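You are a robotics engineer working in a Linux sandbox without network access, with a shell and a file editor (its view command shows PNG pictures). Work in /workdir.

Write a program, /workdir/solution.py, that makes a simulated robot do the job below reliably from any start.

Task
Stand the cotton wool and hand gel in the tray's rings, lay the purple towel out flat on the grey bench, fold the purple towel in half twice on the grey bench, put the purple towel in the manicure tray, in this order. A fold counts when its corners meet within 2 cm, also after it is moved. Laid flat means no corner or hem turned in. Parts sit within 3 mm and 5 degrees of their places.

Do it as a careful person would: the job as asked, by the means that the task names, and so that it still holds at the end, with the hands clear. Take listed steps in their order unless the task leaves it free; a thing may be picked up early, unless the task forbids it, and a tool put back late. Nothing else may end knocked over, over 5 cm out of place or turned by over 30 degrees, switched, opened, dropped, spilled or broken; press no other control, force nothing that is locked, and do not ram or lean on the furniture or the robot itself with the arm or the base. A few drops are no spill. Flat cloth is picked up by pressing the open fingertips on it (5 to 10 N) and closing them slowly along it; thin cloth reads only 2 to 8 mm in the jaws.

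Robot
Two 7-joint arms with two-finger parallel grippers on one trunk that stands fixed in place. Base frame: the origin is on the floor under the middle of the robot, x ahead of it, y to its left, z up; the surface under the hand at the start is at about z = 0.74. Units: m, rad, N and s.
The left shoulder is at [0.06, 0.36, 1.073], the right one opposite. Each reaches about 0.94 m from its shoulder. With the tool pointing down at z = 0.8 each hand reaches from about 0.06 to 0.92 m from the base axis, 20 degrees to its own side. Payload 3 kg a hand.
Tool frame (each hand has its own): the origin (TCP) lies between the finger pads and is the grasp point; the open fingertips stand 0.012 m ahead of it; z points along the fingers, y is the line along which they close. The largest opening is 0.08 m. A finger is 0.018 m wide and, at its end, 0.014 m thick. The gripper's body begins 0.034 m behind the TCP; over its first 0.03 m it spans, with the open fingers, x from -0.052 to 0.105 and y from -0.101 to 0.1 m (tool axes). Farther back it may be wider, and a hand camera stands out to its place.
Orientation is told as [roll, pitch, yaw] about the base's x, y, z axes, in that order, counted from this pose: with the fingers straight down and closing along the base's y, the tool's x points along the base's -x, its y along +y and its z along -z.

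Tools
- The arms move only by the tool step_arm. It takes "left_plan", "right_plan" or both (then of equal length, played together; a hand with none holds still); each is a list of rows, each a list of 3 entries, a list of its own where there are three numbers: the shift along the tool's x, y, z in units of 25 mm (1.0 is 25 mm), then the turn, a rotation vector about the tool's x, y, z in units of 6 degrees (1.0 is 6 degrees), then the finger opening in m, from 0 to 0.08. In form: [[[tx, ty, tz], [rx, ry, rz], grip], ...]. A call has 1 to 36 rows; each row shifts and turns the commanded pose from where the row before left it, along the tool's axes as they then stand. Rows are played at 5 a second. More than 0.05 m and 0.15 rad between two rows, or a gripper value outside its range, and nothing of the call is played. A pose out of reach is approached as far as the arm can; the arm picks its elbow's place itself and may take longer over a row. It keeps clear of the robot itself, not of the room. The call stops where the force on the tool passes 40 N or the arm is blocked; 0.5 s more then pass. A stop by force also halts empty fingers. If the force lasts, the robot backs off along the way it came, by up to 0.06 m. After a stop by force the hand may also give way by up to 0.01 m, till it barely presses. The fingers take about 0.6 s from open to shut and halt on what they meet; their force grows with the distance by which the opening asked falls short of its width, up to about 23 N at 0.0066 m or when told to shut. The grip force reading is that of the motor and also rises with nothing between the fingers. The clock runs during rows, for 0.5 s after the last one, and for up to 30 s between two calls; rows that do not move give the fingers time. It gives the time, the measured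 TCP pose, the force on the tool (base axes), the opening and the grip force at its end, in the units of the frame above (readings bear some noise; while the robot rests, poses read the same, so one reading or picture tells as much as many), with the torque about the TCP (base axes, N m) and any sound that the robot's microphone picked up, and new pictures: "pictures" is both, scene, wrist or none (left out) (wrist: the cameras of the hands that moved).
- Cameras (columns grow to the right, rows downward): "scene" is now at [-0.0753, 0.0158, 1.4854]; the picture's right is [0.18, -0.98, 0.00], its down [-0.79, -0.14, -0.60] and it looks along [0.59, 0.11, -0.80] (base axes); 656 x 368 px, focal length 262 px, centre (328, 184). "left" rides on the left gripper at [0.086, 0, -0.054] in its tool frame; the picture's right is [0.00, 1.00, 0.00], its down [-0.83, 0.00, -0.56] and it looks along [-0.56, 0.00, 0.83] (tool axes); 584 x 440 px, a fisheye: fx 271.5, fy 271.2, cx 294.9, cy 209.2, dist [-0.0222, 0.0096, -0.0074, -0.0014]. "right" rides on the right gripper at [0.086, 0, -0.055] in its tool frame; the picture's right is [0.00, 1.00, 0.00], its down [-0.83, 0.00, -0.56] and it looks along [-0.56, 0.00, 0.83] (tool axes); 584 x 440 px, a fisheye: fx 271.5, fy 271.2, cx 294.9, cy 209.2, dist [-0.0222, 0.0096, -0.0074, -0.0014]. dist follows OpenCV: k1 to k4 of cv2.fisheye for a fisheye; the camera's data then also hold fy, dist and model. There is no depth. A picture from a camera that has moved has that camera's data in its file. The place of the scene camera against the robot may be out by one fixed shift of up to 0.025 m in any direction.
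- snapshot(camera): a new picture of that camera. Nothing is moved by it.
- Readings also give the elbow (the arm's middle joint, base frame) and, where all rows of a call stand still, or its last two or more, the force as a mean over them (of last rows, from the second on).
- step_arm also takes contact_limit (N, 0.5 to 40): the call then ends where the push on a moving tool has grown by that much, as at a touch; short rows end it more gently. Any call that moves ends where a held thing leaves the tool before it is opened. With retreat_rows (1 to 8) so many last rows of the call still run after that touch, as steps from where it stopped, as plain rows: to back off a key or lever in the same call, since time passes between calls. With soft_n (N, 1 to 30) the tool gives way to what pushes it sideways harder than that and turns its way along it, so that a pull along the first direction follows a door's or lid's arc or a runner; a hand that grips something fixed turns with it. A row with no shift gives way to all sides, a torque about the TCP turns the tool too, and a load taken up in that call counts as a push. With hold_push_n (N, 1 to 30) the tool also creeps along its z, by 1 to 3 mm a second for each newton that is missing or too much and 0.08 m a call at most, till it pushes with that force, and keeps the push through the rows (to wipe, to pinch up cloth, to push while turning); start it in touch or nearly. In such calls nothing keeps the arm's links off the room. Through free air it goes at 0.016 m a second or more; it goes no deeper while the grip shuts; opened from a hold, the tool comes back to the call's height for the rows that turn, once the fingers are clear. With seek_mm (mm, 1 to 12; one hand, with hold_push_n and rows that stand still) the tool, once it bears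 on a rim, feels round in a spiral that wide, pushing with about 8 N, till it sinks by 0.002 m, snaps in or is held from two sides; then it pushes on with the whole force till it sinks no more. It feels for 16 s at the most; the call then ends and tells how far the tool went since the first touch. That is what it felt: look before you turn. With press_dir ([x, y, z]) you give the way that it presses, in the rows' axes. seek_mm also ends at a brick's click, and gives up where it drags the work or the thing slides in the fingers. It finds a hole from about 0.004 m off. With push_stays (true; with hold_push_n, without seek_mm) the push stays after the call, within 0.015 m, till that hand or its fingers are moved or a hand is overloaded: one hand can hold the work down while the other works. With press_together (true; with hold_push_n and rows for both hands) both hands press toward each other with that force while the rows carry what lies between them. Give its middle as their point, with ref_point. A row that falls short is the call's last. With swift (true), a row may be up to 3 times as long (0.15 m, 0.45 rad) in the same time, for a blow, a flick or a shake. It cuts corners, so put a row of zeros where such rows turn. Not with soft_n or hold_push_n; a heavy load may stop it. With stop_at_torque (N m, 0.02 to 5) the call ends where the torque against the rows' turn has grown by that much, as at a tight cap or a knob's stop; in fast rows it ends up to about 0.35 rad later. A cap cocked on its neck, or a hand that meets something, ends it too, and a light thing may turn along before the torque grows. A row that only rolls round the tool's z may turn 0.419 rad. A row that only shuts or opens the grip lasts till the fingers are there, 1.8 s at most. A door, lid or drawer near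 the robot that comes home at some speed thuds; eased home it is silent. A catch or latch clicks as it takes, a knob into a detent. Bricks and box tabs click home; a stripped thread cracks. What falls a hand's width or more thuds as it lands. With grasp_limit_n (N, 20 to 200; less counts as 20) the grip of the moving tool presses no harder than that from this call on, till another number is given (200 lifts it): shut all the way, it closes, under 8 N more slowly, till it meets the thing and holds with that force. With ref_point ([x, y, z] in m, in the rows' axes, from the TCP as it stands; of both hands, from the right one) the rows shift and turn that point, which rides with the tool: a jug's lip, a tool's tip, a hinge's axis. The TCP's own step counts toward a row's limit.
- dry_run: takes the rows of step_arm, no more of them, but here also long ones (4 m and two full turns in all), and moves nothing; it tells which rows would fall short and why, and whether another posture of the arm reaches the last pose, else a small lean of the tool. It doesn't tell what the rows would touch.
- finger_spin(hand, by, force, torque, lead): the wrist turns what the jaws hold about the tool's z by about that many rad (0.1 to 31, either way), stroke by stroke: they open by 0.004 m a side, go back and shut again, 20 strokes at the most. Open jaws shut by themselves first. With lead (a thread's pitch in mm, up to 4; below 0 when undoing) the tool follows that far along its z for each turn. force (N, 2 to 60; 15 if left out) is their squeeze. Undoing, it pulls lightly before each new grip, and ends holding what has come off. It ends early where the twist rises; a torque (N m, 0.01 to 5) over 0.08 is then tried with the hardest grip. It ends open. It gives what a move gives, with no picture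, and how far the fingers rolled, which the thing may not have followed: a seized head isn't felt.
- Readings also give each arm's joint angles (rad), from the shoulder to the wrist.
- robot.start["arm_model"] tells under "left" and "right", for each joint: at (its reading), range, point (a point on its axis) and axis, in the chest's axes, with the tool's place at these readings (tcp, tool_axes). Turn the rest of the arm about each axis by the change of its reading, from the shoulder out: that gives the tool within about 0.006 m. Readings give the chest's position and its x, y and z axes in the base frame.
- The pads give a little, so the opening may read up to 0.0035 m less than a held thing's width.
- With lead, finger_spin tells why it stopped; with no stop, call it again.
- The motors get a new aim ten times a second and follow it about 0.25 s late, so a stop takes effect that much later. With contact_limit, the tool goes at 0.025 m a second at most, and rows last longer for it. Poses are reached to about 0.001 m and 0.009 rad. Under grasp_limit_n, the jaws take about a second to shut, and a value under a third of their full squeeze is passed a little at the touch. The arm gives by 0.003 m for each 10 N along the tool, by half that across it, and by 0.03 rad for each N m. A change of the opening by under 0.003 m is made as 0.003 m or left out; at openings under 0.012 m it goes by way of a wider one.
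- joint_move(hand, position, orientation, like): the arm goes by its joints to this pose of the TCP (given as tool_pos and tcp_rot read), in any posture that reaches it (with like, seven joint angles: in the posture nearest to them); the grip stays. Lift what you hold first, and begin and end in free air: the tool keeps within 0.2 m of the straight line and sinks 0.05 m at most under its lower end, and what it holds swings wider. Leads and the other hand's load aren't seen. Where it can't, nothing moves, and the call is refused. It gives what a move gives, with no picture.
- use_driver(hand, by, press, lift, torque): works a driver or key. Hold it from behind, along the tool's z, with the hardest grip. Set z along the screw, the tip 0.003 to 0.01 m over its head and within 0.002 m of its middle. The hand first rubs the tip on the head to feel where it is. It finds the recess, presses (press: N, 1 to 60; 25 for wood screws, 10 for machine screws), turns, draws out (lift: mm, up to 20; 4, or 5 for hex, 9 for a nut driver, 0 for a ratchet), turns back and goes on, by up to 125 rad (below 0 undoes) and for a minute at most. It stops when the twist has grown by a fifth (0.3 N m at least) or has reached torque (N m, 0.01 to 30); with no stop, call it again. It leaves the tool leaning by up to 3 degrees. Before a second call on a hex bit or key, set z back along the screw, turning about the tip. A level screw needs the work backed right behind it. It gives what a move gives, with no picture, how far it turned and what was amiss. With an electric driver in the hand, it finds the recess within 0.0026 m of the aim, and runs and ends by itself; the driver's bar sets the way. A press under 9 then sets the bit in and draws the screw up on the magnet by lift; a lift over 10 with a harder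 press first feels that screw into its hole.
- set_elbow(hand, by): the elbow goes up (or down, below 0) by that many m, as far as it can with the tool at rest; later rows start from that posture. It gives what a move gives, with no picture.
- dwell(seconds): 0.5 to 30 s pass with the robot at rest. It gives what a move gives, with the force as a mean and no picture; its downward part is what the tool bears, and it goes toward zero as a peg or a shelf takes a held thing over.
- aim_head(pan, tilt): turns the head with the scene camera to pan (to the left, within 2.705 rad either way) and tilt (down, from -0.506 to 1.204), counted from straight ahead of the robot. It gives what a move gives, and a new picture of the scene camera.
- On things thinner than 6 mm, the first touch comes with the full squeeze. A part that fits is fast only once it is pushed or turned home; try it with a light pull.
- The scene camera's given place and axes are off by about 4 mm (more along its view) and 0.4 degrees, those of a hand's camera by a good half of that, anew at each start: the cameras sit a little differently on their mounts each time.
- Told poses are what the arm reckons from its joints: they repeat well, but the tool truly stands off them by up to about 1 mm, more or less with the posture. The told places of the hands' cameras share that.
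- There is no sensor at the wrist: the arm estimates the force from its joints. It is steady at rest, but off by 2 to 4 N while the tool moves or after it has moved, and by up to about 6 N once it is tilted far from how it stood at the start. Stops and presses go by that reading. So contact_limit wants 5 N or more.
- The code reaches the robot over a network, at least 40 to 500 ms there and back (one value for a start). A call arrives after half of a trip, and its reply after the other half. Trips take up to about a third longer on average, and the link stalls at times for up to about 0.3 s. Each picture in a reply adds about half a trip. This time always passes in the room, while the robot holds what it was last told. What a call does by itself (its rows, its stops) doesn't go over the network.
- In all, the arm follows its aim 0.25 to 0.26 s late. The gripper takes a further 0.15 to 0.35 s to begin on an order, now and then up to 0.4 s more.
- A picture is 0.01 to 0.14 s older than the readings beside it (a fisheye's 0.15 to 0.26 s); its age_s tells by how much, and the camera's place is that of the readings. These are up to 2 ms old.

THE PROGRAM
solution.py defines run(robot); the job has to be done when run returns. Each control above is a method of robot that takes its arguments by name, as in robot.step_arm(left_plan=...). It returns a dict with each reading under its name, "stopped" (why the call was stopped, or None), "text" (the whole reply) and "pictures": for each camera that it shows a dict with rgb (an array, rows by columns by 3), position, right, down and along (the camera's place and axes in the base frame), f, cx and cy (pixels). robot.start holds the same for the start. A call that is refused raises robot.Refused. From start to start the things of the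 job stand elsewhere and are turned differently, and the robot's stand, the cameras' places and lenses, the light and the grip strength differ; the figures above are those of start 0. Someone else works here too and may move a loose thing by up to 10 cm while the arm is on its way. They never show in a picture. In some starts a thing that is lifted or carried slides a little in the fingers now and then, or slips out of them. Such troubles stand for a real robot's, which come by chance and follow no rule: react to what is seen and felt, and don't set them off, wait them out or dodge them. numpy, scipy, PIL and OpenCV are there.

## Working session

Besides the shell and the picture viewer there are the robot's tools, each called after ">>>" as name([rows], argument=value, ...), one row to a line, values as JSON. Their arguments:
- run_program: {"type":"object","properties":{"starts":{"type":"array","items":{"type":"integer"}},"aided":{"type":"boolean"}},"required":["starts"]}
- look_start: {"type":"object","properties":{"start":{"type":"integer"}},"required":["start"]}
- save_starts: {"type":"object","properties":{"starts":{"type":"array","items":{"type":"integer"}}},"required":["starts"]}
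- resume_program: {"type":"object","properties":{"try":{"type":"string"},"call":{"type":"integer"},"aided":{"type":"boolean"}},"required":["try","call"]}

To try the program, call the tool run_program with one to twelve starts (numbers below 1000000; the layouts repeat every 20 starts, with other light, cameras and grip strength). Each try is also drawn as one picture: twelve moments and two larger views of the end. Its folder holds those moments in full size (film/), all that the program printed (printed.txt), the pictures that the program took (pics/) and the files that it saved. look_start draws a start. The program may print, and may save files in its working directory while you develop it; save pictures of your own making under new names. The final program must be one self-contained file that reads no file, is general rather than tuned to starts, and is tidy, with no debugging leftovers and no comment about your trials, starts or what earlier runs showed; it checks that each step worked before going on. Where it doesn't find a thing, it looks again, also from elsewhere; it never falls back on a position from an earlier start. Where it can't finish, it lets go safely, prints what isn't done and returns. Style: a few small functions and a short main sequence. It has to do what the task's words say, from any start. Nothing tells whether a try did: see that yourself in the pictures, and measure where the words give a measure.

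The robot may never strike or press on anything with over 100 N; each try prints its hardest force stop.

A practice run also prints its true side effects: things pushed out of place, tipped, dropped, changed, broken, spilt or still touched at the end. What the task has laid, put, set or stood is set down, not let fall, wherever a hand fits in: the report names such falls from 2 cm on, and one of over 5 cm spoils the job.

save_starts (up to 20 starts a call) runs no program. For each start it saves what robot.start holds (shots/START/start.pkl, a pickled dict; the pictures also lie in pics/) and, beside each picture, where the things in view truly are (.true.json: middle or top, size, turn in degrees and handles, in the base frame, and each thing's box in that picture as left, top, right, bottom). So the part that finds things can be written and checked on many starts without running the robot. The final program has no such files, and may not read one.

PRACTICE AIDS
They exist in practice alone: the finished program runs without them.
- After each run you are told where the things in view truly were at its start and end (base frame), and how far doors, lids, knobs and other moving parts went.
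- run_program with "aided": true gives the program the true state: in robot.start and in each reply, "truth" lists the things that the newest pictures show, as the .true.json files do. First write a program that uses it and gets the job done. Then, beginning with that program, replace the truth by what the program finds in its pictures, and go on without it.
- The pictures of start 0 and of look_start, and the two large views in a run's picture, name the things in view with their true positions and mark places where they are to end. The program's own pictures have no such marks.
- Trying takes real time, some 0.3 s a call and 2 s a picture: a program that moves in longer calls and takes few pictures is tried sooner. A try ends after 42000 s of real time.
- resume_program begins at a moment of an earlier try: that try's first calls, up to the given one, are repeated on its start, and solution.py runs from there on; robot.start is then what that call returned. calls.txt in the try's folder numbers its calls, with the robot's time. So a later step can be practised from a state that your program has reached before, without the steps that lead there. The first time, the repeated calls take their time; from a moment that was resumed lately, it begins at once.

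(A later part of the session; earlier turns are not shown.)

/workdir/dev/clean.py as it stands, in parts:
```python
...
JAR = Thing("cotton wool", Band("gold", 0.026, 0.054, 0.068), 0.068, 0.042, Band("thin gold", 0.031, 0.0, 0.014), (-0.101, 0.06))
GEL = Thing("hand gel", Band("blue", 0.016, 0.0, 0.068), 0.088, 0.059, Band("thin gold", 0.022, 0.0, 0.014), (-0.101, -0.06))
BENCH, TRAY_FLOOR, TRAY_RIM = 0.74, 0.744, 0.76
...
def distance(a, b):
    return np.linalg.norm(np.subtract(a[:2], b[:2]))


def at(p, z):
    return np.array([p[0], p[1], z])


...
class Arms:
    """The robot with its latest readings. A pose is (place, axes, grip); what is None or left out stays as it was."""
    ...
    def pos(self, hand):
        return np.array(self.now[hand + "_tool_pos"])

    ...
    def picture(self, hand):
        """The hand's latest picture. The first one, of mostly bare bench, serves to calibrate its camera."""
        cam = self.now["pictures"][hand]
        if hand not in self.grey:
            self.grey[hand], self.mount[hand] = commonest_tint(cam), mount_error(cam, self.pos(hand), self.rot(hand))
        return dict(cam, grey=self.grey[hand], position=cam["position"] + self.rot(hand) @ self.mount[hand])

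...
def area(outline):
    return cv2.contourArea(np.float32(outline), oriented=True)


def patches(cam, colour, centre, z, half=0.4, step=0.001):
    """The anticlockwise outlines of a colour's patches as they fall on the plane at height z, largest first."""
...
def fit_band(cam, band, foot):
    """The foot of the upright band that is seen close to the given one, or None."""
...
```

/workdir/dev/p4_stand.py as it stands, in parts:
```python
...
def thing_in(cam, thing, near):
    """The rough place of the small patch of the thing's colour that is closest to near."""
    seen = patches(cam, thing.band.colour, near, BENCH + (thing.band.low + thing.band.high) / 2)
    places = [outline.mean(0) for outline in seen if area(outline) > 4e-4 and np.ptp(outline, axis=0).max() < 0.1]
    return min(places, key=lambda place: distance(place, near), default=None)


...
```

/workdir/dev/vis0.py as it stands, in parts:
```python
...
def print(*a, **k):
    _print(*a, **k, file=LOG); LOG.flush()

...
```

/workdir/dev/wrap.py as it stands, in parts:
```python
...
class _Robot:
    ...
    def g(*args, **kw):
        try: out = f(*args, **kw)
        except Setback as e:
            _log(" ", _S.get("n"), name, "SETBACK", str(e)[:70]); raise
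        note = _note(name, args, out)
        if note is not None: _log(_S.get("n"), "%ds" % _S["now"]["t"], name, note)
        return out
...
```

```bash
cd /workdir && cat > dev/pk.py <<'E'
# helper: load the stream of shots of a run
import pickle, numpy as np, cv2
exec(open('/workdir/dev/clean.py').read())
def shots(d):
    f=open(f'/workdir/runs/{d}/shots.pk','rb')
    while True:
        try: yield pickle.load(f)
        except EOFError: return
class R0: pass
def arms_at(d, want):
    """yields (tag, arms, truth) with calibrations made as in the run"""
    r=R0(); r.start={}; A=Arms(r)
    for tag,pics,truth,rd in shots(d):
        A.now=dict(rd,pictures=pics)
        fn=tag.split()[1]
        if 'left' in pics and 'left' not in A.grey: A.picture('left')
        if fn=='free_lane' and 'right' not in A.grey: A.picture('right')
        if want(tag): yield tag,A,truth
def tr(truth,name,key='centre'):
    return next((t for t in truth if t['name']==name and key in t),None)
def save(ims,path='/workdir/dev/v.png',cols=2,scale=1):
    h=max(i.shape[0] for i in ims); w=max(i.shape[1] for i in ims)
    ims=[np.pad(i,((0,h-i.shape[0]),(0,w-i.shape[1]),(0,0))) for i in ims]
    while len(ims)%cols: ims.append(ims[0]*0)
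    M=np.vstack([np.hstack(ims[i:i+cols]) for i in range(0,len(ims),cols)])
    cv2.imwrite(path,cv2.resize(M,None,fx=scale,fy=scale,interpolation=cv2.INTER_AREA)[...,::-1])
E
cat > dev/t16.py <<'E'
exec(open('/workdir/dev/pk.py').read())
ims=[]
for d in ('023_start161','023_start164'):
    for tag,A,T in arms_at(d,lambda t:t.split()[0] in('2','3','4')):
        cam=A.picture('left'); foot=at(tr(T,'cotton wool jar')['centre'],BENCH)
        f=fit_band(cam,JAR.band,foot); print(d,tag,None if f is None else np.round((f-foot)*1000,1),np.round(A.pos('left')-foot,4),A.mount)
        if tag.startswith(('3','4')): ims.append(cam['rgb'])
save(ims)
E
python3 dev/t16.py
```

```text
023_start161 2 measure None [ 0.154  -0.1372  0.1185] {'left': array([-0.00088186,  0.0016368 ,  0.00285338])}
023_start161 3 measure [-1.7  1.5  0.6] [ 7.070e-02 -1.000e-04  1.675e-01] {'left': array([-0.00088186,  0.0016368 ,  0.00285338])}
023_start161 4 take None [-0.0012  0.0013  0.1132] {'left': array([-0.00088186,  0.0016368 ,  0.00285338])}
023_start164 2 measure [-1.4  2.7 -1.7] [ 0.075  -0.1566  0.1186] {'left': array([ 0.00031597, -0.00080697,  0.00195595])}
023_start164 3 measure [-1.3  0.8  0.8] [0.0702 0.0008 0.1676] {'left': array([ 0.00031597, -0.00080697,  0.00195595])}
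023_start164 4 take None [-0.0007  0.0007  0.1131] {'left': array([ 0.00031597, -0.00080697,  0.00195595])}
```

View /workdir/dev/v.png

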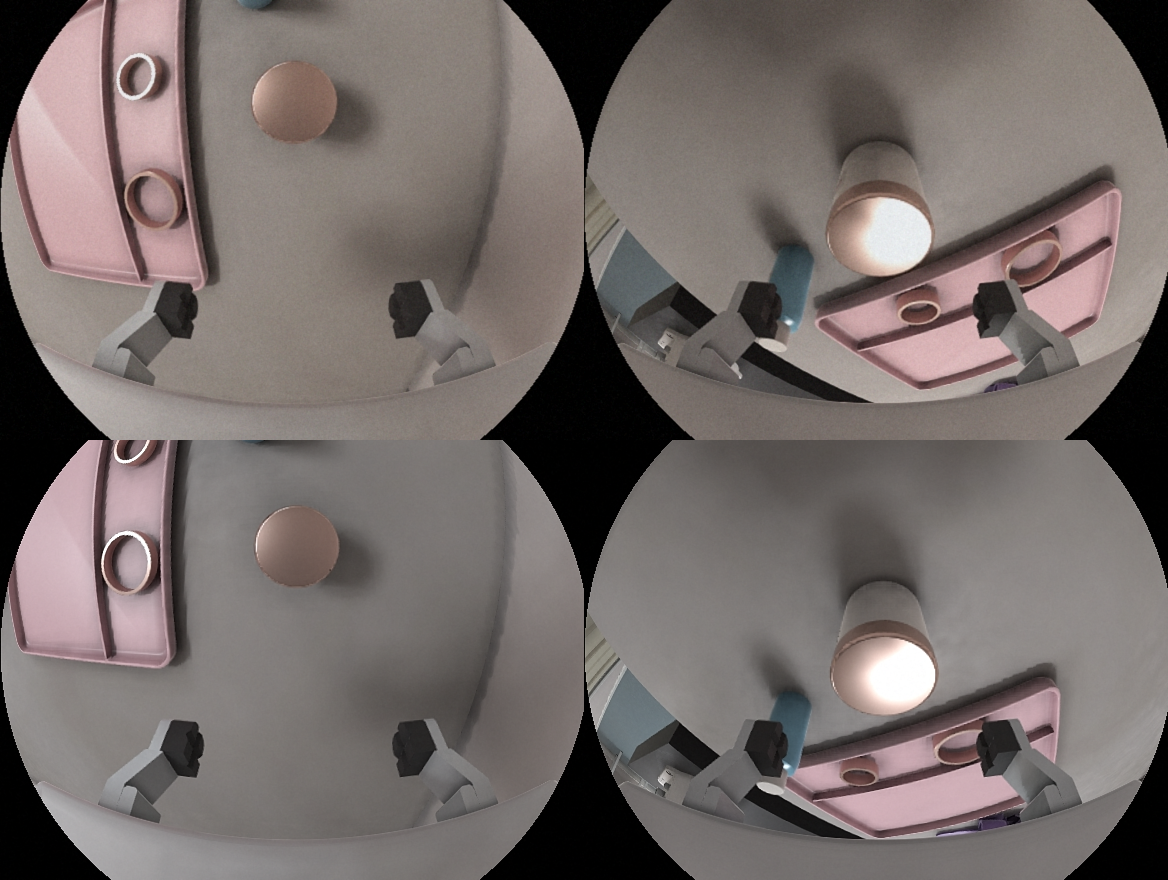

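```bash
cd /workdir && cat > dev/t16.py <<'E'
exec(open('/workdir/dev/pk.py').read())
ims=[]
for d,ns in (('023_start171',range(29,46)),('023_start179',range(20,40))):
    for tag,A,T in arms_at(d,lambda t:int(t.split()[0]) in ns and t.split()[1] in('survey','measure')):
        cam=A.picture('left'); g=tr(T,'hand gel bottle')
        foot=at(g['centre'],TRAY_FLOOR)
        if 'survey' in tag: print(d,tag,np.round(thing_in(cam,GEL,foot[:2])-foot[:2],3), np.round(cam['position']-foot,3))
        else:
            f=fit_band(cam,GEL.band,foot); print(d,tag,None if f is None else np.round((f-foot)*1000,1),np.round(cam['position']-foot,3))
        if d.endswith('171') and tag.split()[0] in ('29','30','32','33'): ims.append(cam['rgb'])
save(ims)
E
python3 dev/t16.py
```

```text
023_start171 29 survey [-0.14   0.089] [ 0.078 -0.017  0.397]
023_start171 30 measure [-1.3 -0.8 -9.6] [-0.003  0.002  0.184]
023_start171 31 measure None [-0.128  0.093  0.244]
023_start171 32 survey [-0.132  0.07 ] [ 0.08  -0.017  0.397]
023_start171 33 measure [-1.1 -0.8 -9.7] [-0.002  0.003  0.185]
023_start171 34 measure None [-0.127  0.086  0.243]
023_start171 35 survey [-0.135 -0.293] [ 0.082 -0.016  0.396]
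023_start171 36 measure [-1.4 -0.7 -9.7] [-0.004  0.002  0.186]
023_start171 37 measure None [-0.13  -0.292  0.236]Traceback (most recent call last):
  File "/workdir/dev/t16.py", line 7, in <module>
    if 'survey' in tag: print(d,tag,np.round(thing_in(cam,GEL,foot[:2])-foot[:2],3), np.round(cam['position']-foot,3))
                                             ~~~~~~~~~~~~~~~~~~~~~~~~~~^~~~~~~~~
TypeError: unsupported operand type(s) for -: 'NoneType' and 'float'
```

View /workdir/dev/v.png

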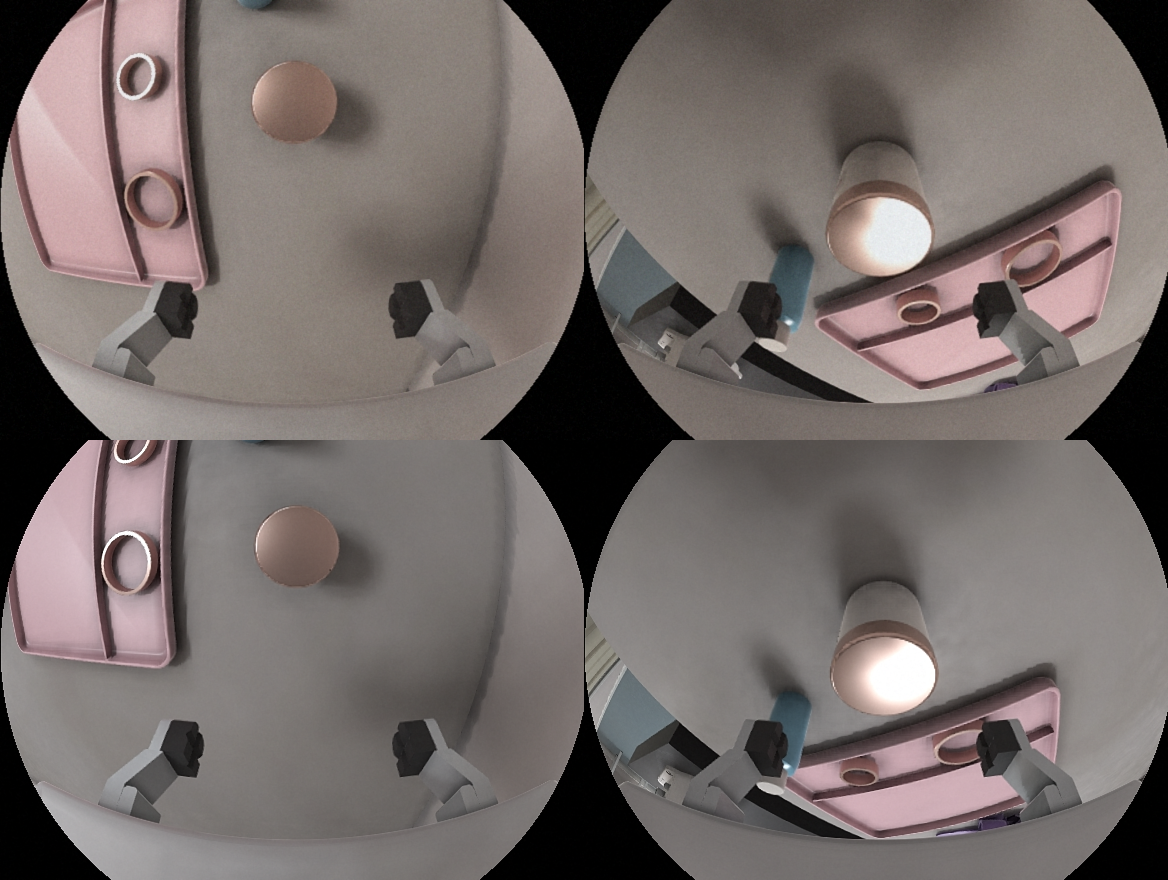

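```bash
cd /workdir && cat > dev/t16.py <<'E'
exec(open('/workdir/dev/pk.py').read())
import glob
ims=[]
for d in sorted(glob.glob('/workdir/runs/023_*')):
    d=d.split('/')[-1]; out=[]
    for tag,A,T in arms_at(d,lambda t:t.split()[1] in('survey',)):
        cam=A.picture('left'); g=tr(T,'hand gel bottle')
        if g is None: continue
        c=np.array(g['centre'][:2])
        seen=patches(cam,'blue',c,BENCH+0.034)
        s=[(round(area(o)*1e4,1),int(distance(o.mean(0),c)*1000)) for o in seen]
        out.append(str(s[:3]))
        if d.endswith('171') and tag.split()[0] in ('29','35'): ims.append(cam['rgb'])
    print(d,' '.join(out[:7]))
save(ims)
E
python3 dev/t16.py
```

```text
023_start160 [(14.2, 4)] [(13.9, 4)] [(13.8, 5)] [(8.2, 8)] [(7.8, 9)] [(8.4, 9)]
023_start161 [(14.1, 4)] [(14.7, 5)] [(14.6, 5)] [(14.8, 5)] [(14.9, 4)] [(15.2, 4)] [(14.5, 5)]
023_start162 [(18.0, 1)] [(18.1, 1)] [(17.6, 2)] [(16.1, 2)] [(9.2, 7)] [(9.2, 8)] [(9.2, 8)]
023_start164 [(12.7, 2)] [(13.3, 2)] [(13.1, 1)] [(13.1, 1)] [(13.4, 2)] [(13.2, 2)] [(13.0, 1)]
023_start165 [(12.3, 2)] [(12.4, 1)] [(12.4, 2)] [(12.2, 1)] [(12.0, 1)] [(11.7, 1)] [(3.4, 3)]
023_start166 [(14.9, 1)] [(15.3, 2)] [(15.1, 2)] [(3.9, 3)] [(3.9, 3)] [(4.0, 3)]
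023_start168 [(13.0, 2), (4.1, 422)] [(12.7, 2), (2.4, 418)] [(12.6, 2), (4.9, 424)] [(12.4, 2), (2.5, 419)] [(12.6, 2), (5.0, 421)] [(12.5, 2), (3.0, 422)] [(12.4, 2), (5.3, 419)]
023_start171 [(14.0, 4), (1.9, 180), (1.7, 192)] [(13.4, 3)] [(13.2, 4), (3.7, 179)] [(5.8, 165), (3.6, 344), (3.1, 5)] [(4.5, 149), (3.5, 5), (1.8, 347)] [(7.9, 322), (3.4, 5), (2.6, 166)] [(3.4, 6), (1.3, 285)]
023_start173 [(13.2, 1), (2.4, 415)] [(13.3, 2), (1.8, 418)] [(13.5, 2), (2.5, 417)] [(4.9, 2), (2.1, 277)] [(4.6, 3), (2.2, 287)] [(4.7, 2)] [(5.1, 3), (4.5, 277)]
023_start174 [(13.5, 1)] [(13.6, 0)] [(13.4, 0)] [(13.5, 1)] [(13.9, 1)] [(4.4, 3)]
023_start177 [(12.9, 2), (9.2, 410), (1.1, 163)] [(12.7, 2), (9.7, 411), (3.0, 163)] [(38.5, 394), (17.8, 186), (6.8, 3)] [(12.7, 2), (3.2, 401)] [(39.8, 392), (24.1, 184), (6.9, 3)] [(7.7, 299), (6.8, 8), (2.9, 311)] [(57.4, 313), (26.8, 433), (15.9, 371)]
023_start179 [(12.9, 3), (8.0, 159), (6.5, 415)] [(12.4, 4), (8.3, 409), (6.8, 155)] [(12.0, 3), (6.7, 405), (4.6, 156)] [(12.1, 323), (6.1, 191), (3.6, 5)] [(15.0, 324), (4.8, 182), (4.3, 5)] [(15.8, 336), (4.4, 185), (3.6, 5)] [(15.5, 335), (5.3, 184), (4.1, 5)]
```

View /workdir/dev/v.png

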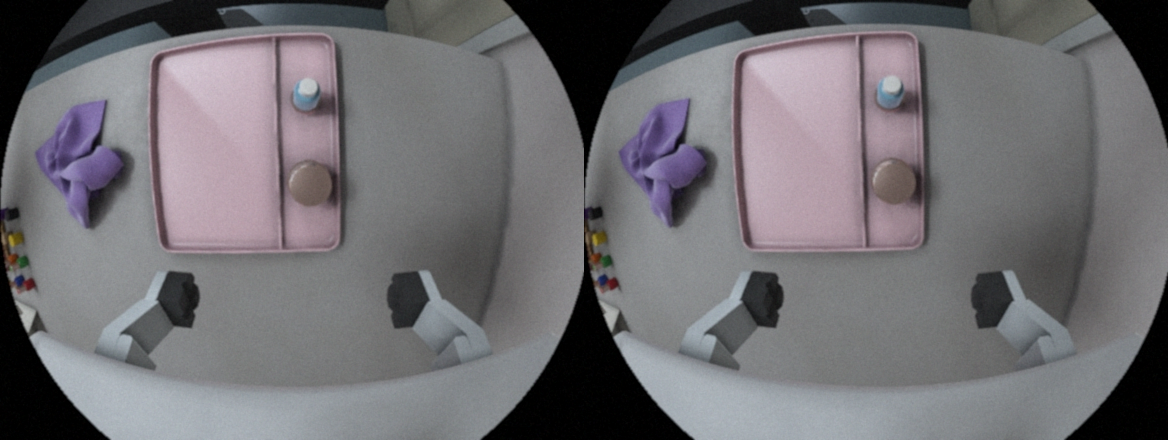

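```bash
cd /workdir && python3 dev/L.py 023 towel 160 162 165 166 168 171 173 179 | cut -c1-1150
```

```text
start160 38 free_lane -126 mounts -15 -1 5 / -26 12 47 | 44 pinch o 36 34 | 48 FLAT open 1.00 top 9 z 5 3 3 8 | 49 as T size 440 279 deg 1 blunt 5 2 5 1 err -4 0, 0 -1, 1 -5, -1 -3 | 54 pinch o 44 44 | 57 F1 top 24 near -6 -4 far 0 -3 | 58 as T size 451 139 deg 1 blunt 1 2 5 2 err -2 -1, -3 -134, 9 -132, 0 1 | STOP 60 F2 the force on the tool passed its limit at 44 N (the readings | 60 F2 SB stopped in row 3 (right hand): the force on the tool passed its limit | 62 let_go cot(393 314 778) han(383 194 788) man(489 246 750) | 63 as T size 448 139 deg 1 blunt 1 3 5 1 err -1 -2, -5 -135, 9 -132, 0 -1 | 66 o 46 | 69 F2 top 50 z 17 28 3 11 MAX 21 -20 -7, -3 -2, -1 0 | 70 as T size 222 145 deg 2 | 72 stk 535 -54 deg 3 size 248 143 | 77 SLIDE top 47 z 16 27 3 11 MAX 21 -3 21, -1 3, 1 1 | 78 stk 510 53 deg -92 size 247 143 | 83 pinch o 151 | 86 DRAW top 51 z 21 29 7 17 MAX 62 0 18, -14 -43, 3 -4 | 88 stk 547 337 deg -101 size 224 150 | END 210s cot(393 314 778) han(383 194 788) man(489 246 750) top 51 z 21 29 7 17 MAX 62 0 18, -14 -43, 3 -4
start162 48 free_lane -224 mounts 21 13 7 / 41 0 -37 | 54 pinch o 35 49 | 58 FLAT open 1.00 top 13 z 5 4 3 5 | 59 as T size 441 279 deg -3 blunt 6 3 4 1 err -3 -4, 1 -3, 1 -6, -2 -1 | 64 pinch o 38 55 | 67 F1 top 25 near -5 -7 far -1 -2 | 68 as T size 453 143 deg -4 blunt 6 9 3 1 err 1 -6, -21 -134, -4 -135, 2 -2 | 71 o 61 | 74 F2 top 49 z 20 26 3 15 MAX 23 -16 -12, 5 -3, 4 0 | 75 as T size 221 145 deg -2 | 77 stk 564 -144 deg -1 size 249 145 | 82 SLIDE top 48 z 20 25 3 14 MAX 22 -4 18, -3 -4, 0 -3 | 83 stk 573 -42 deg -94 size 245 145 | 88 pinch o 133 | 88 SB the towel is not in the fingers | 88 DRAW SB the towel is not in the fingers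 | 91 let_go cot(466 220 778) han(454 101 788) man(559 149 750) | 93 stk 577 -55 deg -96 size 240 148 | 98 pinch o 145 | 101 DRAW top 50 z 24 29 7 20 MAX 21 3 14, -1 -7, 0 -7 | 103 stk 614 267 deg -97 size 236 155 | END 283s cot(466 220 778) han(454 101 788) man(559 149 750) top 50 z 24 29 7 20 MAX 21 3 14, -1 -7, 0 -7
start165 59 free_lane -120 mounts -10 10 32 / 19 11 -3 | 65 pinch o 42 34 | 69 FLAT open 1.00 top 12 z 3 5 3 8 | 70 as T size 440 279 deg -4 blunt 5 3 3 2 err -4 -3, -1 -1, 1 -8, 2 -5 | 75 pinch o 57 53 | 78 F1 top 24 near -5 -6 far 1 -3 | 79 as T size 456 140 deg -2 blunt 1 2 2 0 err 0 -1, -12 -132, -4 -133, 4 1 | 82 o 49 | 85 F2 top 43 z 19 26 3 16 MAX 17 -15 -5, -3 6, -1 6 | 86 as T size 221 142 deg -1 | 88 stk 531 -42 deg -1 size 243 141 | 93 SLIDE top 42 z 19 25 3 17 MAX 17 -7 14, 5 3, 6 3 | 94 stk 432 64 deg -80 size 240 141 | STOP 98 pinch the held thing left the tool | 98 pinch SB stopped in row 3 (left hand): the held thing left the tool; the comman | 98 DRAW SB stopped in row 3 (left hand): the held thing left the tool; the comman | 101 let_go cot(562 210 778) han(548 330 788) man(456 257 750) | 103 stk 437 50 deg -81 size 244 142 | 108 pinch o 152 | 111 DRAW top 44 z 22 28 7 20 MAX 13 -3 13, 5 4, 6 4 | 113 stk 397 375 deg -82 size 243 147 | END 334s cot(562 210 778) han(548 330 788) man(456 257 750) top 44 z 22 28 7 20 MAX 13 -3 13, 5 4, 6 4
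start166 32 free_lane -200 mounts 18 6 27 / 19 19 -2 | 38 pinch o 32 28 | 42 FLAT open 1.00 top 7 z 3 5 3 6 | 43 as T size 438 278 deg -1 blunt 4 3 2 6 err -3 -3, 1 -3, -5 0, -1 2 | 48 pinch o 42 49 | 51 F1 top 24 near -5 -15 far 6 0 | 52 as T size 456 145 deg -1 blunt 4 7 3 2 err 1 -8, -12 -132, -1 -133, 1 -1 | 55 o 46 | 58 F2 top 48 z 15 25 3 9 MAX 21 -20 -9, -8 -10, -4 -7 | 59 as T size 223 145 deg 1 | 61 stk 520 -119 deg 2 size 256 146 | 65 SLIDE top 47 z 15 25 3 9 MAX 21 -21 -6, -10 -10, -5 -6 | 66 stk 738 130 deg -6 size 261 144 | 71 pinch o 161 | 74 DRAW top 48 z 19 28 7 13 MAX 16 -16 -5, -3 -10, -1 -8 | 76 stk 438 113 deg 5 size 250 151 | END 200s cot(615 264 778) han(496 261 788) man(557 162 750) top 48 z 19 28 7 13 MAX 16 -16 -5, -3 -10, -1 -8
start168 56 free_lane -121 mounts 12 8 -17 / -19 -16 40 | 62 pinch o 31 35 | 66 FLAT open 1.00 top 12 z 3 3 3 8 | 67 as T size 440 280 deg -4 blunt 6 3 2 4 err -5 0, -2 -2, -1 -4, -1 -2 | 72 pinch o 43 43 | 75 F1 top 25 near -4 -4 far 2 -3 | 76 as T size 455 140 deg -4 blunt 0 3 2 1 err 0 0, -20 -133, -10 -129, 2 1 | 79 o 47 | 82 F2 top 44 z 19 24 3 13 MAX 23 -20 -7, 0 -1, 2 1 | 83 as T size 221 143 deg -3 | 85 stk 531 -44 deg -3 size 247 143 | 89 SLIDE top 44 z 18 24 3 13 MAX 23 -19 -9, 0 -1, 2 1 | 90 stk 686 230 deg 6 size 246 144 | 95 pinch o 148 | 98 DRAW top 47 z 22 26 7 17 MAX 48 -16 -4, 32 -3, 3 0 | 100 stk 401 187 deg 6 size 230 153 | END 250s cot(540 351 778) han(423 332 788) man(497 242 750) top 47 z 22 26 7 17 MAX 48 -16 -4, 32 -3, 3 0
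start171 46 free_lane -112 mounts -16 7 -13 / -1 9 31 | 52 pinch o 38 54 | 56 FLAT open 1.00 top 11 z 3 3 3 10 | 57 as T size 441 278 deg -6 blunt 6 4 3 1 err -4 -3, 0 -3, -9 -8, 0 -4 | 62 pinch o 43 54 | 65 F1 top 25 near -8 -9 far 8 -8 | 66 as T size 457 140 deg -4 blunt 4 1 3 3 err -3 0, -12 -128, -12 -129, 1 2 | 69 o 57 | 72 F2 top 48 z 15 27 3 10 MAX 27 -24 -14, -11 6, -2 1 | 73 as T size 225 143 deg -3 | 75 stk 536 -32 deg -1 size 248 144 | 79 SLIDE top 47 z 15 27 3 9 MAX 27 -24 -14, -10 5, -2 0 | 80 stk 621 210 deg -3 size 251 141 | 85 pinch o 143 | 85 SB the towel is not in the fingers | 85 DRAW SB the towel is not in the fingers | 88 let_go cot(494 344 778) han(376 341 788) man(438 243 750) | 90 stk 633 213 deg -4 size 248 144 | 95 pinch o 140 | 95 SB the towel is not in the fingers | 95 DRAW SB the towel is not in the fingers | 98 let_go cot(494 344 778) han(376 341 788) man(438 243 750) | 100 stk 643 212 deg -4 size 247 144 | 105 pinch o 143 | 105 SB the towel is not in the fingers | 105 DRAW SB the towel is not in the fingers | 108 let_go cot(494 344 778) han(376 341 788) man(438 243 750) | 110 stk 655 212 deg -4 size 24
start173 32 free_lane -209 mounts 0 23 -3 / 0 14 -5 | 38 pinch o 41 39 | 42 FLAT open 1.00 top 13 z 3 4 3 11 | 43 as T size 441 278 deg -5 blunt 3 5 4 3 err -5 -7, -2 -3, -1 -8, -2 2 | 48 pinch o 48 44 | 51 F1 top 26 near -12 -5 far 5 -5 | 52 as T size 455 139 deg -3 blunt 7 0 4 2 err 4 8, -9 -130, -8 -130, 2 3 | 55 o 71 | 58 F2 top 45 z 17 25 3 11 MAX 17 -11 -9, -1 -2, 5 -1 | 59 as T size 219 148 deg -3 | 61 stk 536 -120 deg -3 size 248 147 | 65 SLIDE top 45 z 13 23 3 12 MAX 18 -12 -8, 1 -6, 6 -6 | 66 stk 618 102 deg -7 size 247 147 | 71 pinch o 128 | 71 SB the towel is not in the fingers | 71 DRAW SB the towel is not in the fingers | 74 let_go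 cot(495 245 778) han(376 249 788) man(433 148 750) | 76 stk 640 100 deg -7 size 239 147 | 81 pinch o 156 | 84 DRAW top 49 z 19 27 7 17 MAX 24 -12 -6, 11 -9, 12 -8 | 86 stk 307 107 deg -0 size 234 154 | END 205s cot(495 245 778) han(376 249 788) man(433 148 750) top 49 z 19 27 7 17 MAX 24 -12 -6, 11 -9, 12 -8
start179 32 free_lane -118 mounts 40 7 -46 / -1 26 14 | 38 pinch o 34 27 | 42 FLAT open 1.00 top 9 z 3 4 3 6 | 43 as T size 441 278 deg -4 blunt 3 3 2 7 err -5 -3, -3 -1, -4 1, 0 3 | 48 pinch o 43 63 | 51 F1 top 25 near -10 -11 far 8 -1 | 52 as T size 457 141 deg -4 blunt 3 1 1 0 err -6 1, -12 -127, -11 -132, 0 -1 | 55 o 70 | 58 F2 top 51 z 15 26 3 10 MAX 26 -13 -20, -7 -1, 1 3 | 59 as T size 220 146 deg -4 | 61 stk 527 -26 deg -3 size 246 144 | 65 SLIDE top 48 z 16 26 3 10 MAX 19 -12 -14, -6 -5, 1 0 | 66 stk 665 240 deg 4 size 252 146 | 71 pinch o 146 | 74 DRAW top 52 z 19 29 7 14 MAX 48 -10 -10, 38 -12, 5 -7 | 76 stk 388 193 deg 7 size 223 153 | END 196s cot(524 356 778) han(407 338 788) man(481 248 750) top 52 z 19 29 7 14 MAX 48 -10 -10, 38 -12, 5 -7
```

```bash
cd /workdir && for d in runs/022_*; do echo $d; grep -h "^S\|brushed\|pinched\|FINAL\|staged\| in \|mid" $d/log.txt | tail -14 | tr '\n' '|' | cut -c1-900; echo; done | head -20; grep -n "transfer\|fold2(" runs/022_start150/solution.py | tail -5
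```

```text
runs/022_start160
S pinch F [9, 4] o [4.4, 5.0] [4.4, 5.0] dt 3.2|   T brushed (326 -252 5) (325 25 3) (759 22 3) (761 -249 6) 1.0 top 10|S flat 1.0 [326.0, 325.0, 759.0, 761.0] [5.0, 3.0, 3.0, 6.0]|S (0.042, 0.769, 0, 0)|   T pinched (331 -210 12) (324 18 3) (759 19 3) (760 -210 4) 0.91 top 21|S pinch F [6, 4] o [6.0, 6.0] [6.0, 4.8] dt 3.6|S o [4.7, 4.6] drag [[-1, -3], [0, 1]]|   T brushed (333 21 9) (325 18 4) (759 22 3) (761 24 23) 0.5 top 25|S fold1 far [2, 2, 20] near [8, 3, 5] top 25|   T pinched (334 14 23) (329 2 3) (756 22 3) (757 24 23) 0.5 top 30|S F 3 3 o 11.4 z 23 3|S o 10.8 drag [-1, 0] tilt 0.01|   T brushed (761 23 21) (748 24 25) (755 22 3) (757 28 15) 0.27 top 44|S brushed a 2 6 -7 c -6 -1 -2 z 3 15 21 25 MAX 13|

runs/022_start161
S pinch F [3, 4] o [3.5, 3.6] [3.6, 3.6] dt 4.1|   T brushed (306 -259 3) (305 19 4) (739 23 3) (743 -249 11) 1.0 top 13|S flat 1.0 [306.0, 305.0, 739.0, 743.0] [3.0, 4.0, 3.0, 11.0]|S (0.038, 0.766, 0, 0)|   T pinched (307 -225 6) (304 12 4) (740 14 3) (741 -214 4) 0.94 top 21|S pinch F [4, 6] o [4.3, 4.6] [4.3, 4.6] dt 4.1|S o [4.3, 4.5] drag [[0, -9], [0, 2]]|   T brushed (311 11 16) (305 4 4) (740 18 3) (741 21 22) 0.51 top 26|S fold1 far [1, 3, 19] near [6, 7, 12] top 26|   T pinched (329 13 35) (325 -9 16) (735 19 3) (736 23 21) 0.5 top 35|S F 10 4 o 8.5 z 35 16|S o 7.8 drag [-3, 3] tilt 0.01|   T brushed (742 30 15) (728 23 23) (732 22 3) (733 31 10) 0.26 top 46|S brushed a 1 10 -4 c -9 -8 -1 z 3 10 15 23 MAX 15|

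runs/022_start162
S pinch F [4, 6] o [4.1, 4.1] [4.1, 4.1] dt 3.6|   T brushed (323 -352 5) (330 -76 4) (764 -84 3) (758 -353 13) 0.99 top 15|S flat 0.99 [323.0, 330.0, 764.0, 758.0] [5.0, 4.0, 3.0, 13.0]|S (0.042, 0.766, 0, 0)|   T pinched (330 -309 12) (328 -83 4) (763 -85 3) (758 -315 5) 0.91 top 23|S pinch F [7, 4] o [7.2, 7.0] [7.0, 6.7] dt 3.6|S o [4.1, 6.4] drag [[0, -1], [0, 2]]|   T brushed (337 -81 9) (328 -84 3) (762 -80 3) (765 -83 21) 0.5 top 26|S fold1 far [3, -3, 18] near [9, 3, 6] top 26|   T pinched (337 -89 24) (331 -102 3) (758 -79 3) (760 -82 21) 0.48 top 31|S F 9 4 o 10.7 z 24 3|S o 10.4 drag [0, 0] tilt 0.01|   T brushed (766 -76 19) (758 -78 24) (756 -79 3) (758 -77 12) 0.26 top 45|S brushed a 2 10 2 c -2 -3 -1 z 3 12 19 24 MAX 10|

runs/022_start163
S pinch F [2, 4] o [4.2, 6.7] [4.2, 6.7] dt 3.2|   T brushed (321 -197 5) (326 80 4) (761 65 3) (756 -203 6) 1.0 top 15|S flat 1.0 [321.0, 326.0, 761.0, 756.0] [5.0, 4.0, 3.0, 6.0]|S (0.042, 0.766, 0, 0)|   T pinched (323 -158 12) (326 73 4) (761 61 3) (758 -166 9) 0.92 top 25|S pinch F [3, 3] o [6.3, 4.8] [6.3, 4.8] dt 3.2|S o [5.9, 4.3] drag [[-1, -5], [0, -2]]|   T brushed (335 74 9) (328 71 4) (762 63 3) (762 69 23) 0.5 top 25|S fold1 far [0, 6, 20] near [7, 3, 5] top 25|   T pinched (337 65 31) (332 55 3) (758 63 3) (758 69 23) 0.48 top 31|S F 7 3 o 10.6 z 31 3|S o 10.2 drag [-1, 0] tilt 0.01|   T brushed (778 64 19) (764 65 24) (770 62 3) (770 72 18) 0.26 top 48|S brushed a 0 8 -6 c -10 -2 -3 z 3 18 19 24 MAX 14|

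runs/022_start164
S pinch F [5, 5] o [4.4, 6.4] [4.4, 6.4] dt 3.6|   T brushed (327 -257 5) (325 20 4) (760 18 3) (763 -254 6) 1.0 top 14|S flat 1.0 [327.0, 325.0, 760.0, 763.0] [5.0, 4.0, 3.0, 6.0]|S (0.038, 0.769, 0, 0.002)|   T pinched (329 -223 6) (325 13 4) (761 13 3) (763 -219 3) 0.94 top 20|S pinch F [4, 4] o [4.4, 4.4] [4.4, 4.4] dt 3.7|S o [4.4, 4.4] drag [[0, -4], [-1, 1]]|   T brushed (332 15 16) (326 10 4) (760 16 3) (762 18 23) 0.51 top 26|S fold1 far [2, 2, 20] near [6, 5, 12] top 26|   T pinched (339 14 32) (333 0 3) (756 17 3) (757 19 23) 0.5 top 37|S F 4 4 o 8.0 z 32 3|S o 7.6 drag [-1, 0] tilt 0.00|   T brushed (762 22 18) (746 19 23) (755 17 3) (757 25 13) 0.27 top 44|S brushed a 2 7 -9 c -8 -5 -2 z 3 13 18 23 MAX 16|

runs/022_start165
S pinch F [3, 5] o [3.8, 4.6] [4.2, 4.6] dt 3.9|   T brushed (321 -254 5) (324 24 4) (757 24 3) (756 -252 14) 1.0 top 15|S flat 1.0 [321.0, 324.0, 757.0, 756.0] [5.0, 4.0, 3.0, 14.0]|S (0.038, 0.769, 0, 0)|   T pinched (329 -218 15) (323 18 4) (758 20 3) (757 -217 5) 0.94 top 22|S pinch F [4, 5] o [4.2, 4.2] [4.2, 4.2] dt 3.9|S o [3.8, 4.2] drag [[1, 0], [0, 0]]|   T brushed (333 23 9) (325 20 4) (759 23 3) (761 25 21) 0.5 top 28|S fold1 far [2, 2, 18] near [8, 3, 5] top 28|   T pinched (340 19 30) (330 4 3) (758 23 3) (761 25 21) 0.49 top 35|S F 7 4 o 8.7 z 30 3|S o 7.6 drag [-2, 0] tilt 0.00|   T brushed (777 30 19) (771 27 24) (776 23 3) (778 30 13) 0.27 top 42|S brushed a 2 1 -5 c -7 -7 -4 z 3 13 19 24 MAX 7|

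runs/022_start166
S pinch F [6, 6] o [2.8, 4.2] [2.8, 4.2] dt 3.7|   T brushed (325 -373 5) (319 -96 3) (753 -81 3) (756 -353 13) 1.0 top 15|S flat 1.0 [325.0, 319.0, 753.0, 756.0] [5.0, 3.0, 3.0, 13.0]|S (0.042, 0.766, 0.003, 0)|   T pinched (332 -333 17) (317 -101 3) (753 -84 3) (756 -315 7) 0.92 top 24|S pinch F [4, 3] o [5.3, 4.6] [4.9, 4.6] dt 3.7|S o [4.2, 4.6] drag [[11, 4], [1, 3]]|   T brushed (335 -94 8) (325 -101 4) (753 -69 3) (757 -70 21) 0.51 top 26|S fold1 far [4, -1, 18] near [10, 7, 4] top 26|   T pinched (354 -116 48) (338 -116 3) (753 -70 3) (757 -71 21) 0.49 top 48|S F 6 5 o 8.8 z 48 3|S o 8.4 drag [-5, 2] tilt 0.01|   T brushed (768 -64 11) (756 -72 29) (750 -64 3) (752 -60 12) 0.27 top 49|S brushed a 2 18 5 c -4 1 8 z 3 12 11 29 MAX 18|grep: runs/022_start150/solution.py: No such file or directory
```

```bash
cd /workdir && grep -n "fold2(\|fold1(\|transfer(\|^def view" -A1 runs/022_start160/solution.py | tail -16 | cut -c1-260; grep -n "^def view" -A8 runs/021_start141/solution.py | cut -c1-200; grep -n "transfer(A" runs/021_start141/solution.py runs/020_start121/solution.py | cut -c1-250; for d in runs/020_* runs/021_*; do echo -n "${d:5} "; grep -h "S pinch\|staged\|FINAL\|miss" $d/log.txt | tail -4 | sed 's/S //; s/ z [0-9 ]*MAX/ M/; s/dt [0-9.]*//' | tr '\n' '|' | cut -c1-260; echo; done
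```

```text
256:def view(A, h, c, dist=0.27, yaw=0.0, pitch=0.2, **others):
257-    R = axes(yaw, pitch)
--
268:def fold1(A, back, zd, brush, depth=0.031, inset=0.018):
269-    k = K(A)[:, :2]; i = np.argsort(k[:, 0])
--
298:def fold2(A, order, depth, tr, across, delta):
299-    k = K(A)[order, :2]
--
328:def transfer(A, order, comp, u, w, zp, zc=0.825, tilt=0.0):
329-    c = K(A)[:, :2].mean(0) - 0.11 * u - 0.07 * left_of(u)
--
429:        order = fold1(A, {"left": 0.046, "right": 0.036}, par[1], 1, par[0]); log("== fold2")
430-        if np.linalg.norm(K(A)[order[2]] - K(A)[order[3]]) > 0.05: return
431:        u = fold2(A, order, 0.036, 0, 0.045, -0.008)
432-    except Short: pass
234:def view(A, h, c, dist=0.27, yaw=0.0, pitch=0.2, **others):
235-    R = axes(yaw, pitch)
236-    p = at(c, BENCH) - R @ (np.array([-0.56, 0, 0.83]) * dist + [0.086, 0, -0.054])
237-    r = A.move({h: (p, R, 0.08), **others}, rest=1, pictures="wrist"); keep(A, "survey")
238-    return r["pictures"][h]
239-
240-def stack(cam, c, u):
241-    P, _ = outline(cam, c, 0.753, 0.25)
242-    _, _, ang = cv2.minAreaRect(P.astype(np.float32))
runs/021_start141/solution.py:306:def transfer(A, order, comp, u, w, zp, zc=0.825, tilt=0.0):
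runs/021_start141/solution.py:347:        transfer(A, order, comp, u, *par[3:])
runs/020_start121/solution.py:303:def transfer(A, order, comp, u, w, zp, zc=0.825, tilt=0.0):
runs/020_start121/solution.py:344:        transfer(A, order, comp, u, *par[3:])
020_start121 F 4 miss [-4, 3] deg -3 size 268 142|pinch F [6] o [18.3] |pinched a 2 6 -9 c -3 -3 0 M 15|FINAL a -1 3 -10 c -4 -4 -3 M 13|

020_start123 F 6 miss [-3, 3] deg -4 size 267 147|pinch F [7] o [16.7] |pinched a 3 8 -7 c 8 8 2 M 16|FINAL a 1 7 -8 c 6 6 -1 M 16|

020_start124 pinch F [4, 8] o [3.8, 7.6] |

020_start128 pinch F [6, 5] o [4.2, 5.3] |pinch F [4, 3] o [0.0, 4.4] |

020_start130 F 5 miss [-3, -1] deg -3 size 261 150|pinch F [8] o [20.5] |pinched a -11 -6 -17 c 13 9 7 M 18|FINAL a -6 -1 -10 c 13 9 3 M 14|

020_start133 F 4 miss [-5, 0] deg -4 size 268 142|pinch F [11] o [19.0] |pinched a 0 5 -11 c -4 -9 3 M 20|FINAL a 1 4 -10 c -3 -8 0 M 16|

020_start134 F 2 miss [-2, -1] deg -3 size 268 139|pinch F [5] o [17.4] |pinched a 9 8 -3 c 9 -3 9 M 16|FINAL a 2 -41 -56 c -22 29 11 M 66|

020_start136 F 3 miss [-4, 0] deg -3 size 255 147|pinch F [9] o [19.9] |pinched a -3 4 -12 c -1 8 -8 M 22|FINAL a 0 7 -8 c 0 8 -9 M 22|

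021_start141 F 4 miss [-5, 3] deg -6 size 260 145|pinch F [7] o [15.6] [15.6] |pinched a 4 3 1 c 6 5 12 M 12|FINAL a -2 -2 -7 c 4 4 6 M 9|

021_start143 F 2 miss [-5, 2] deg -4 size 270 143|pinch F [6] o [16.8] [16.8] |pinched a 3 11 11 c 16 11 14 M 17|FINAL a 0 2 -2 c 16 12 10 M 16|

021_start144 F 5 miss [-5, -1] deg -2 size 260 141|pinch F [6] o [16.0] [16.0] |pinched a 2 8 -11 c 1 13 2 M 21|FINAL a -1 5 -11 c 0 10 2 M 17|

021_start146 F 3 miss [-6, 5] deg -8 size 257 149|pinch F [7] o [16.3] [16.2] |pinched a -1 0 -10 c 28 25 -1 M 30|FINAL a -9 -7 -19 c 26 25 -5 M 32|

021_start147 F 3 miss [-3, 4] deg -4 size 264 142|pinch F [6] o [17.8] [17.6] |pinched a 5 5 -2 c 13 6 9 M 14|FINAL a 2 3 -10 c 11 4 2 M 14|

021_start148 F 2 miss [-8, 1] deg -8 size 257 153|pinch F [4] o [17.3] [17.3] |pinched a -4 0 -6 c 10 19 -11 M 31|FINAL a -5 -2 -15 c 10 20 -15 M 37|

021_start149 F 4 miss [-5, 3] deg -8 size 267 156|pinch F [7] o [16.2] [16.2] |pinched a -7 0 -9 c 21 25 -7 M 32|FINAL a -3 1 -14 c 24 26 -9 M 38|

021_start154 F 6 miss [-4, 1] deg -6 size 266 141|pinch F [8] o [17.0] [16.7] |pinched a 4 9 -1 c 11 -1 11 M 15|FINAL a 3 1 -7 c 8 -4 5 M 12|
```

```bash
cd /workdir && grep -n "^def pinch" -A24 runs/021_start141/solution.py | cut -c1-240; sed -n 336,350p runs/021_start141/solution.py | cut -c1-240; cat > dev/t17.py <<'E'
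exec(open('/workdir/dev/pk.py').read())
import glob
ims=[]
for d in ('023_start166','023_start168'):
    L=list(arms_at(d,lambda t:False))
    for tag,pics,T,rd in shots(d):
        if 'look_at_stack' in tag and len(ims)<(2 if d.endswith('6') else 4): 
            if int(tag.split()[0]) in (66,76,90,100): ims.append(pics['left']['rgb'])
save(ims)
E
python3 dev/t17.py
```

```text
185:def pinch(A, G, z, w=0.04, depth=0.03, tilt=0.0, end=0.005, n=5, sweep=1.0):
186-    def pose(h, o, k=0):
187-        e, v, R = G[h]
188-        off = depth - (sweep * o + (1 - sweep) * w) / 2
189-        return at(e + v * off + np.array([-v[1], v[0]]) * 0.0005 * (k % 2) * (1 - sweep), z + (o / 2 + 0.014) * np.sin(tilt)), leaned(R, v, tilt)
190-    goals = {}
191-    for h in G:
192-        p, R = pose(h, w); top = p + [0, 0, 0.06]
193-        goals[h] = [(top, reachable(h, top, R, least=0.245), w), (p + [0, 0, 0.02], R)]
194-    A.move(goals)
195-    A.move({h: pose(h, w) for h in G}, speed=0.05); t = A.now["t"]; F = [round(A.now[h + "_wrist_force"][2]) for h in G]
196-    paths = {h: [(*pose(h, o, k + 1), o if o > 0.0125 and o > end + 1e-6 else 0.0) for k, o in enumerate(np.linspace(w, end, n + 1)[1:])] for h in G}
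197-    A.play({h: paths[h] + paths[h][-1:] * 2 for h in G})
198-    o1 = [round(A.now[h + "_opening"] * 1000, 1) for h in G]
199-    A.play({h: [(paths[h][-1][0] + [0, 0, dz], paths[h][-1][1], 0.0) for dz in (0.0015, 0.003, 0.003)] for h in G}, pictures="wrist"); keep(A, "pinched")
200-    log("S pinch F", F, "o", o1, [round(A.now[h + "_opening"] * 1000, 1) for h in G], "dt %.1f" % (A.now["t"] - t))
201-
202-def flatten(A, C, k, y0):
203-    cl, cr = (min(C, key=lambda q: np.linalg.norm(q["p"] - k[i])) for i in (2, 3))
204-    G = {}
205-    for h, q, u, v in (("left", cl, cl["fore"], cl["back"]), ("right", cr, cr["back"], cr["fore"])):
206-        nrm = np.array([-u[1], u[0]]); nrm *= np.sign(nrm @ v)
207-        G[h] = (q["p"] + 0.016 * u, nrm, jaws_along(h, nrm))
208-    pinch(A, G, 0.7545)
209-    side = {"left": 0.121, "right": -0.121}
    A = Arms(robot); t0 = time.time(); lay = layout(A)
    c = np.array(tw(A)["centre"]); off = truth(A.now, "grey bench")["top"][1] + 0.31; y0 = off - 0.115
    comp = truth(A.now, "manicure tray", "top")
    try:
        P, C, k = survey(A, c + [-0.03, -0.04, 0], 0.28)
        flatten(A, C, k, y0)
        if truth(A.now, "purple towel")["lies_open"] < 0.95: return
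        log("== fold1"); par = PAR[lay]; log("S", par)
        order = fold1(A, *par[:3]); log("== fold2")
        if np.linalg.norm(K(A)[order[2]] - K(A)[order[3]]) > 0.05: return
        u = fold2(A, order, 0.036, 0, 0.045, -0.007); log("== transfer")
        transfer(A, order, comp, u, *par[3:])
    except Short: pass
    log("wall", time.time() - t0)
```

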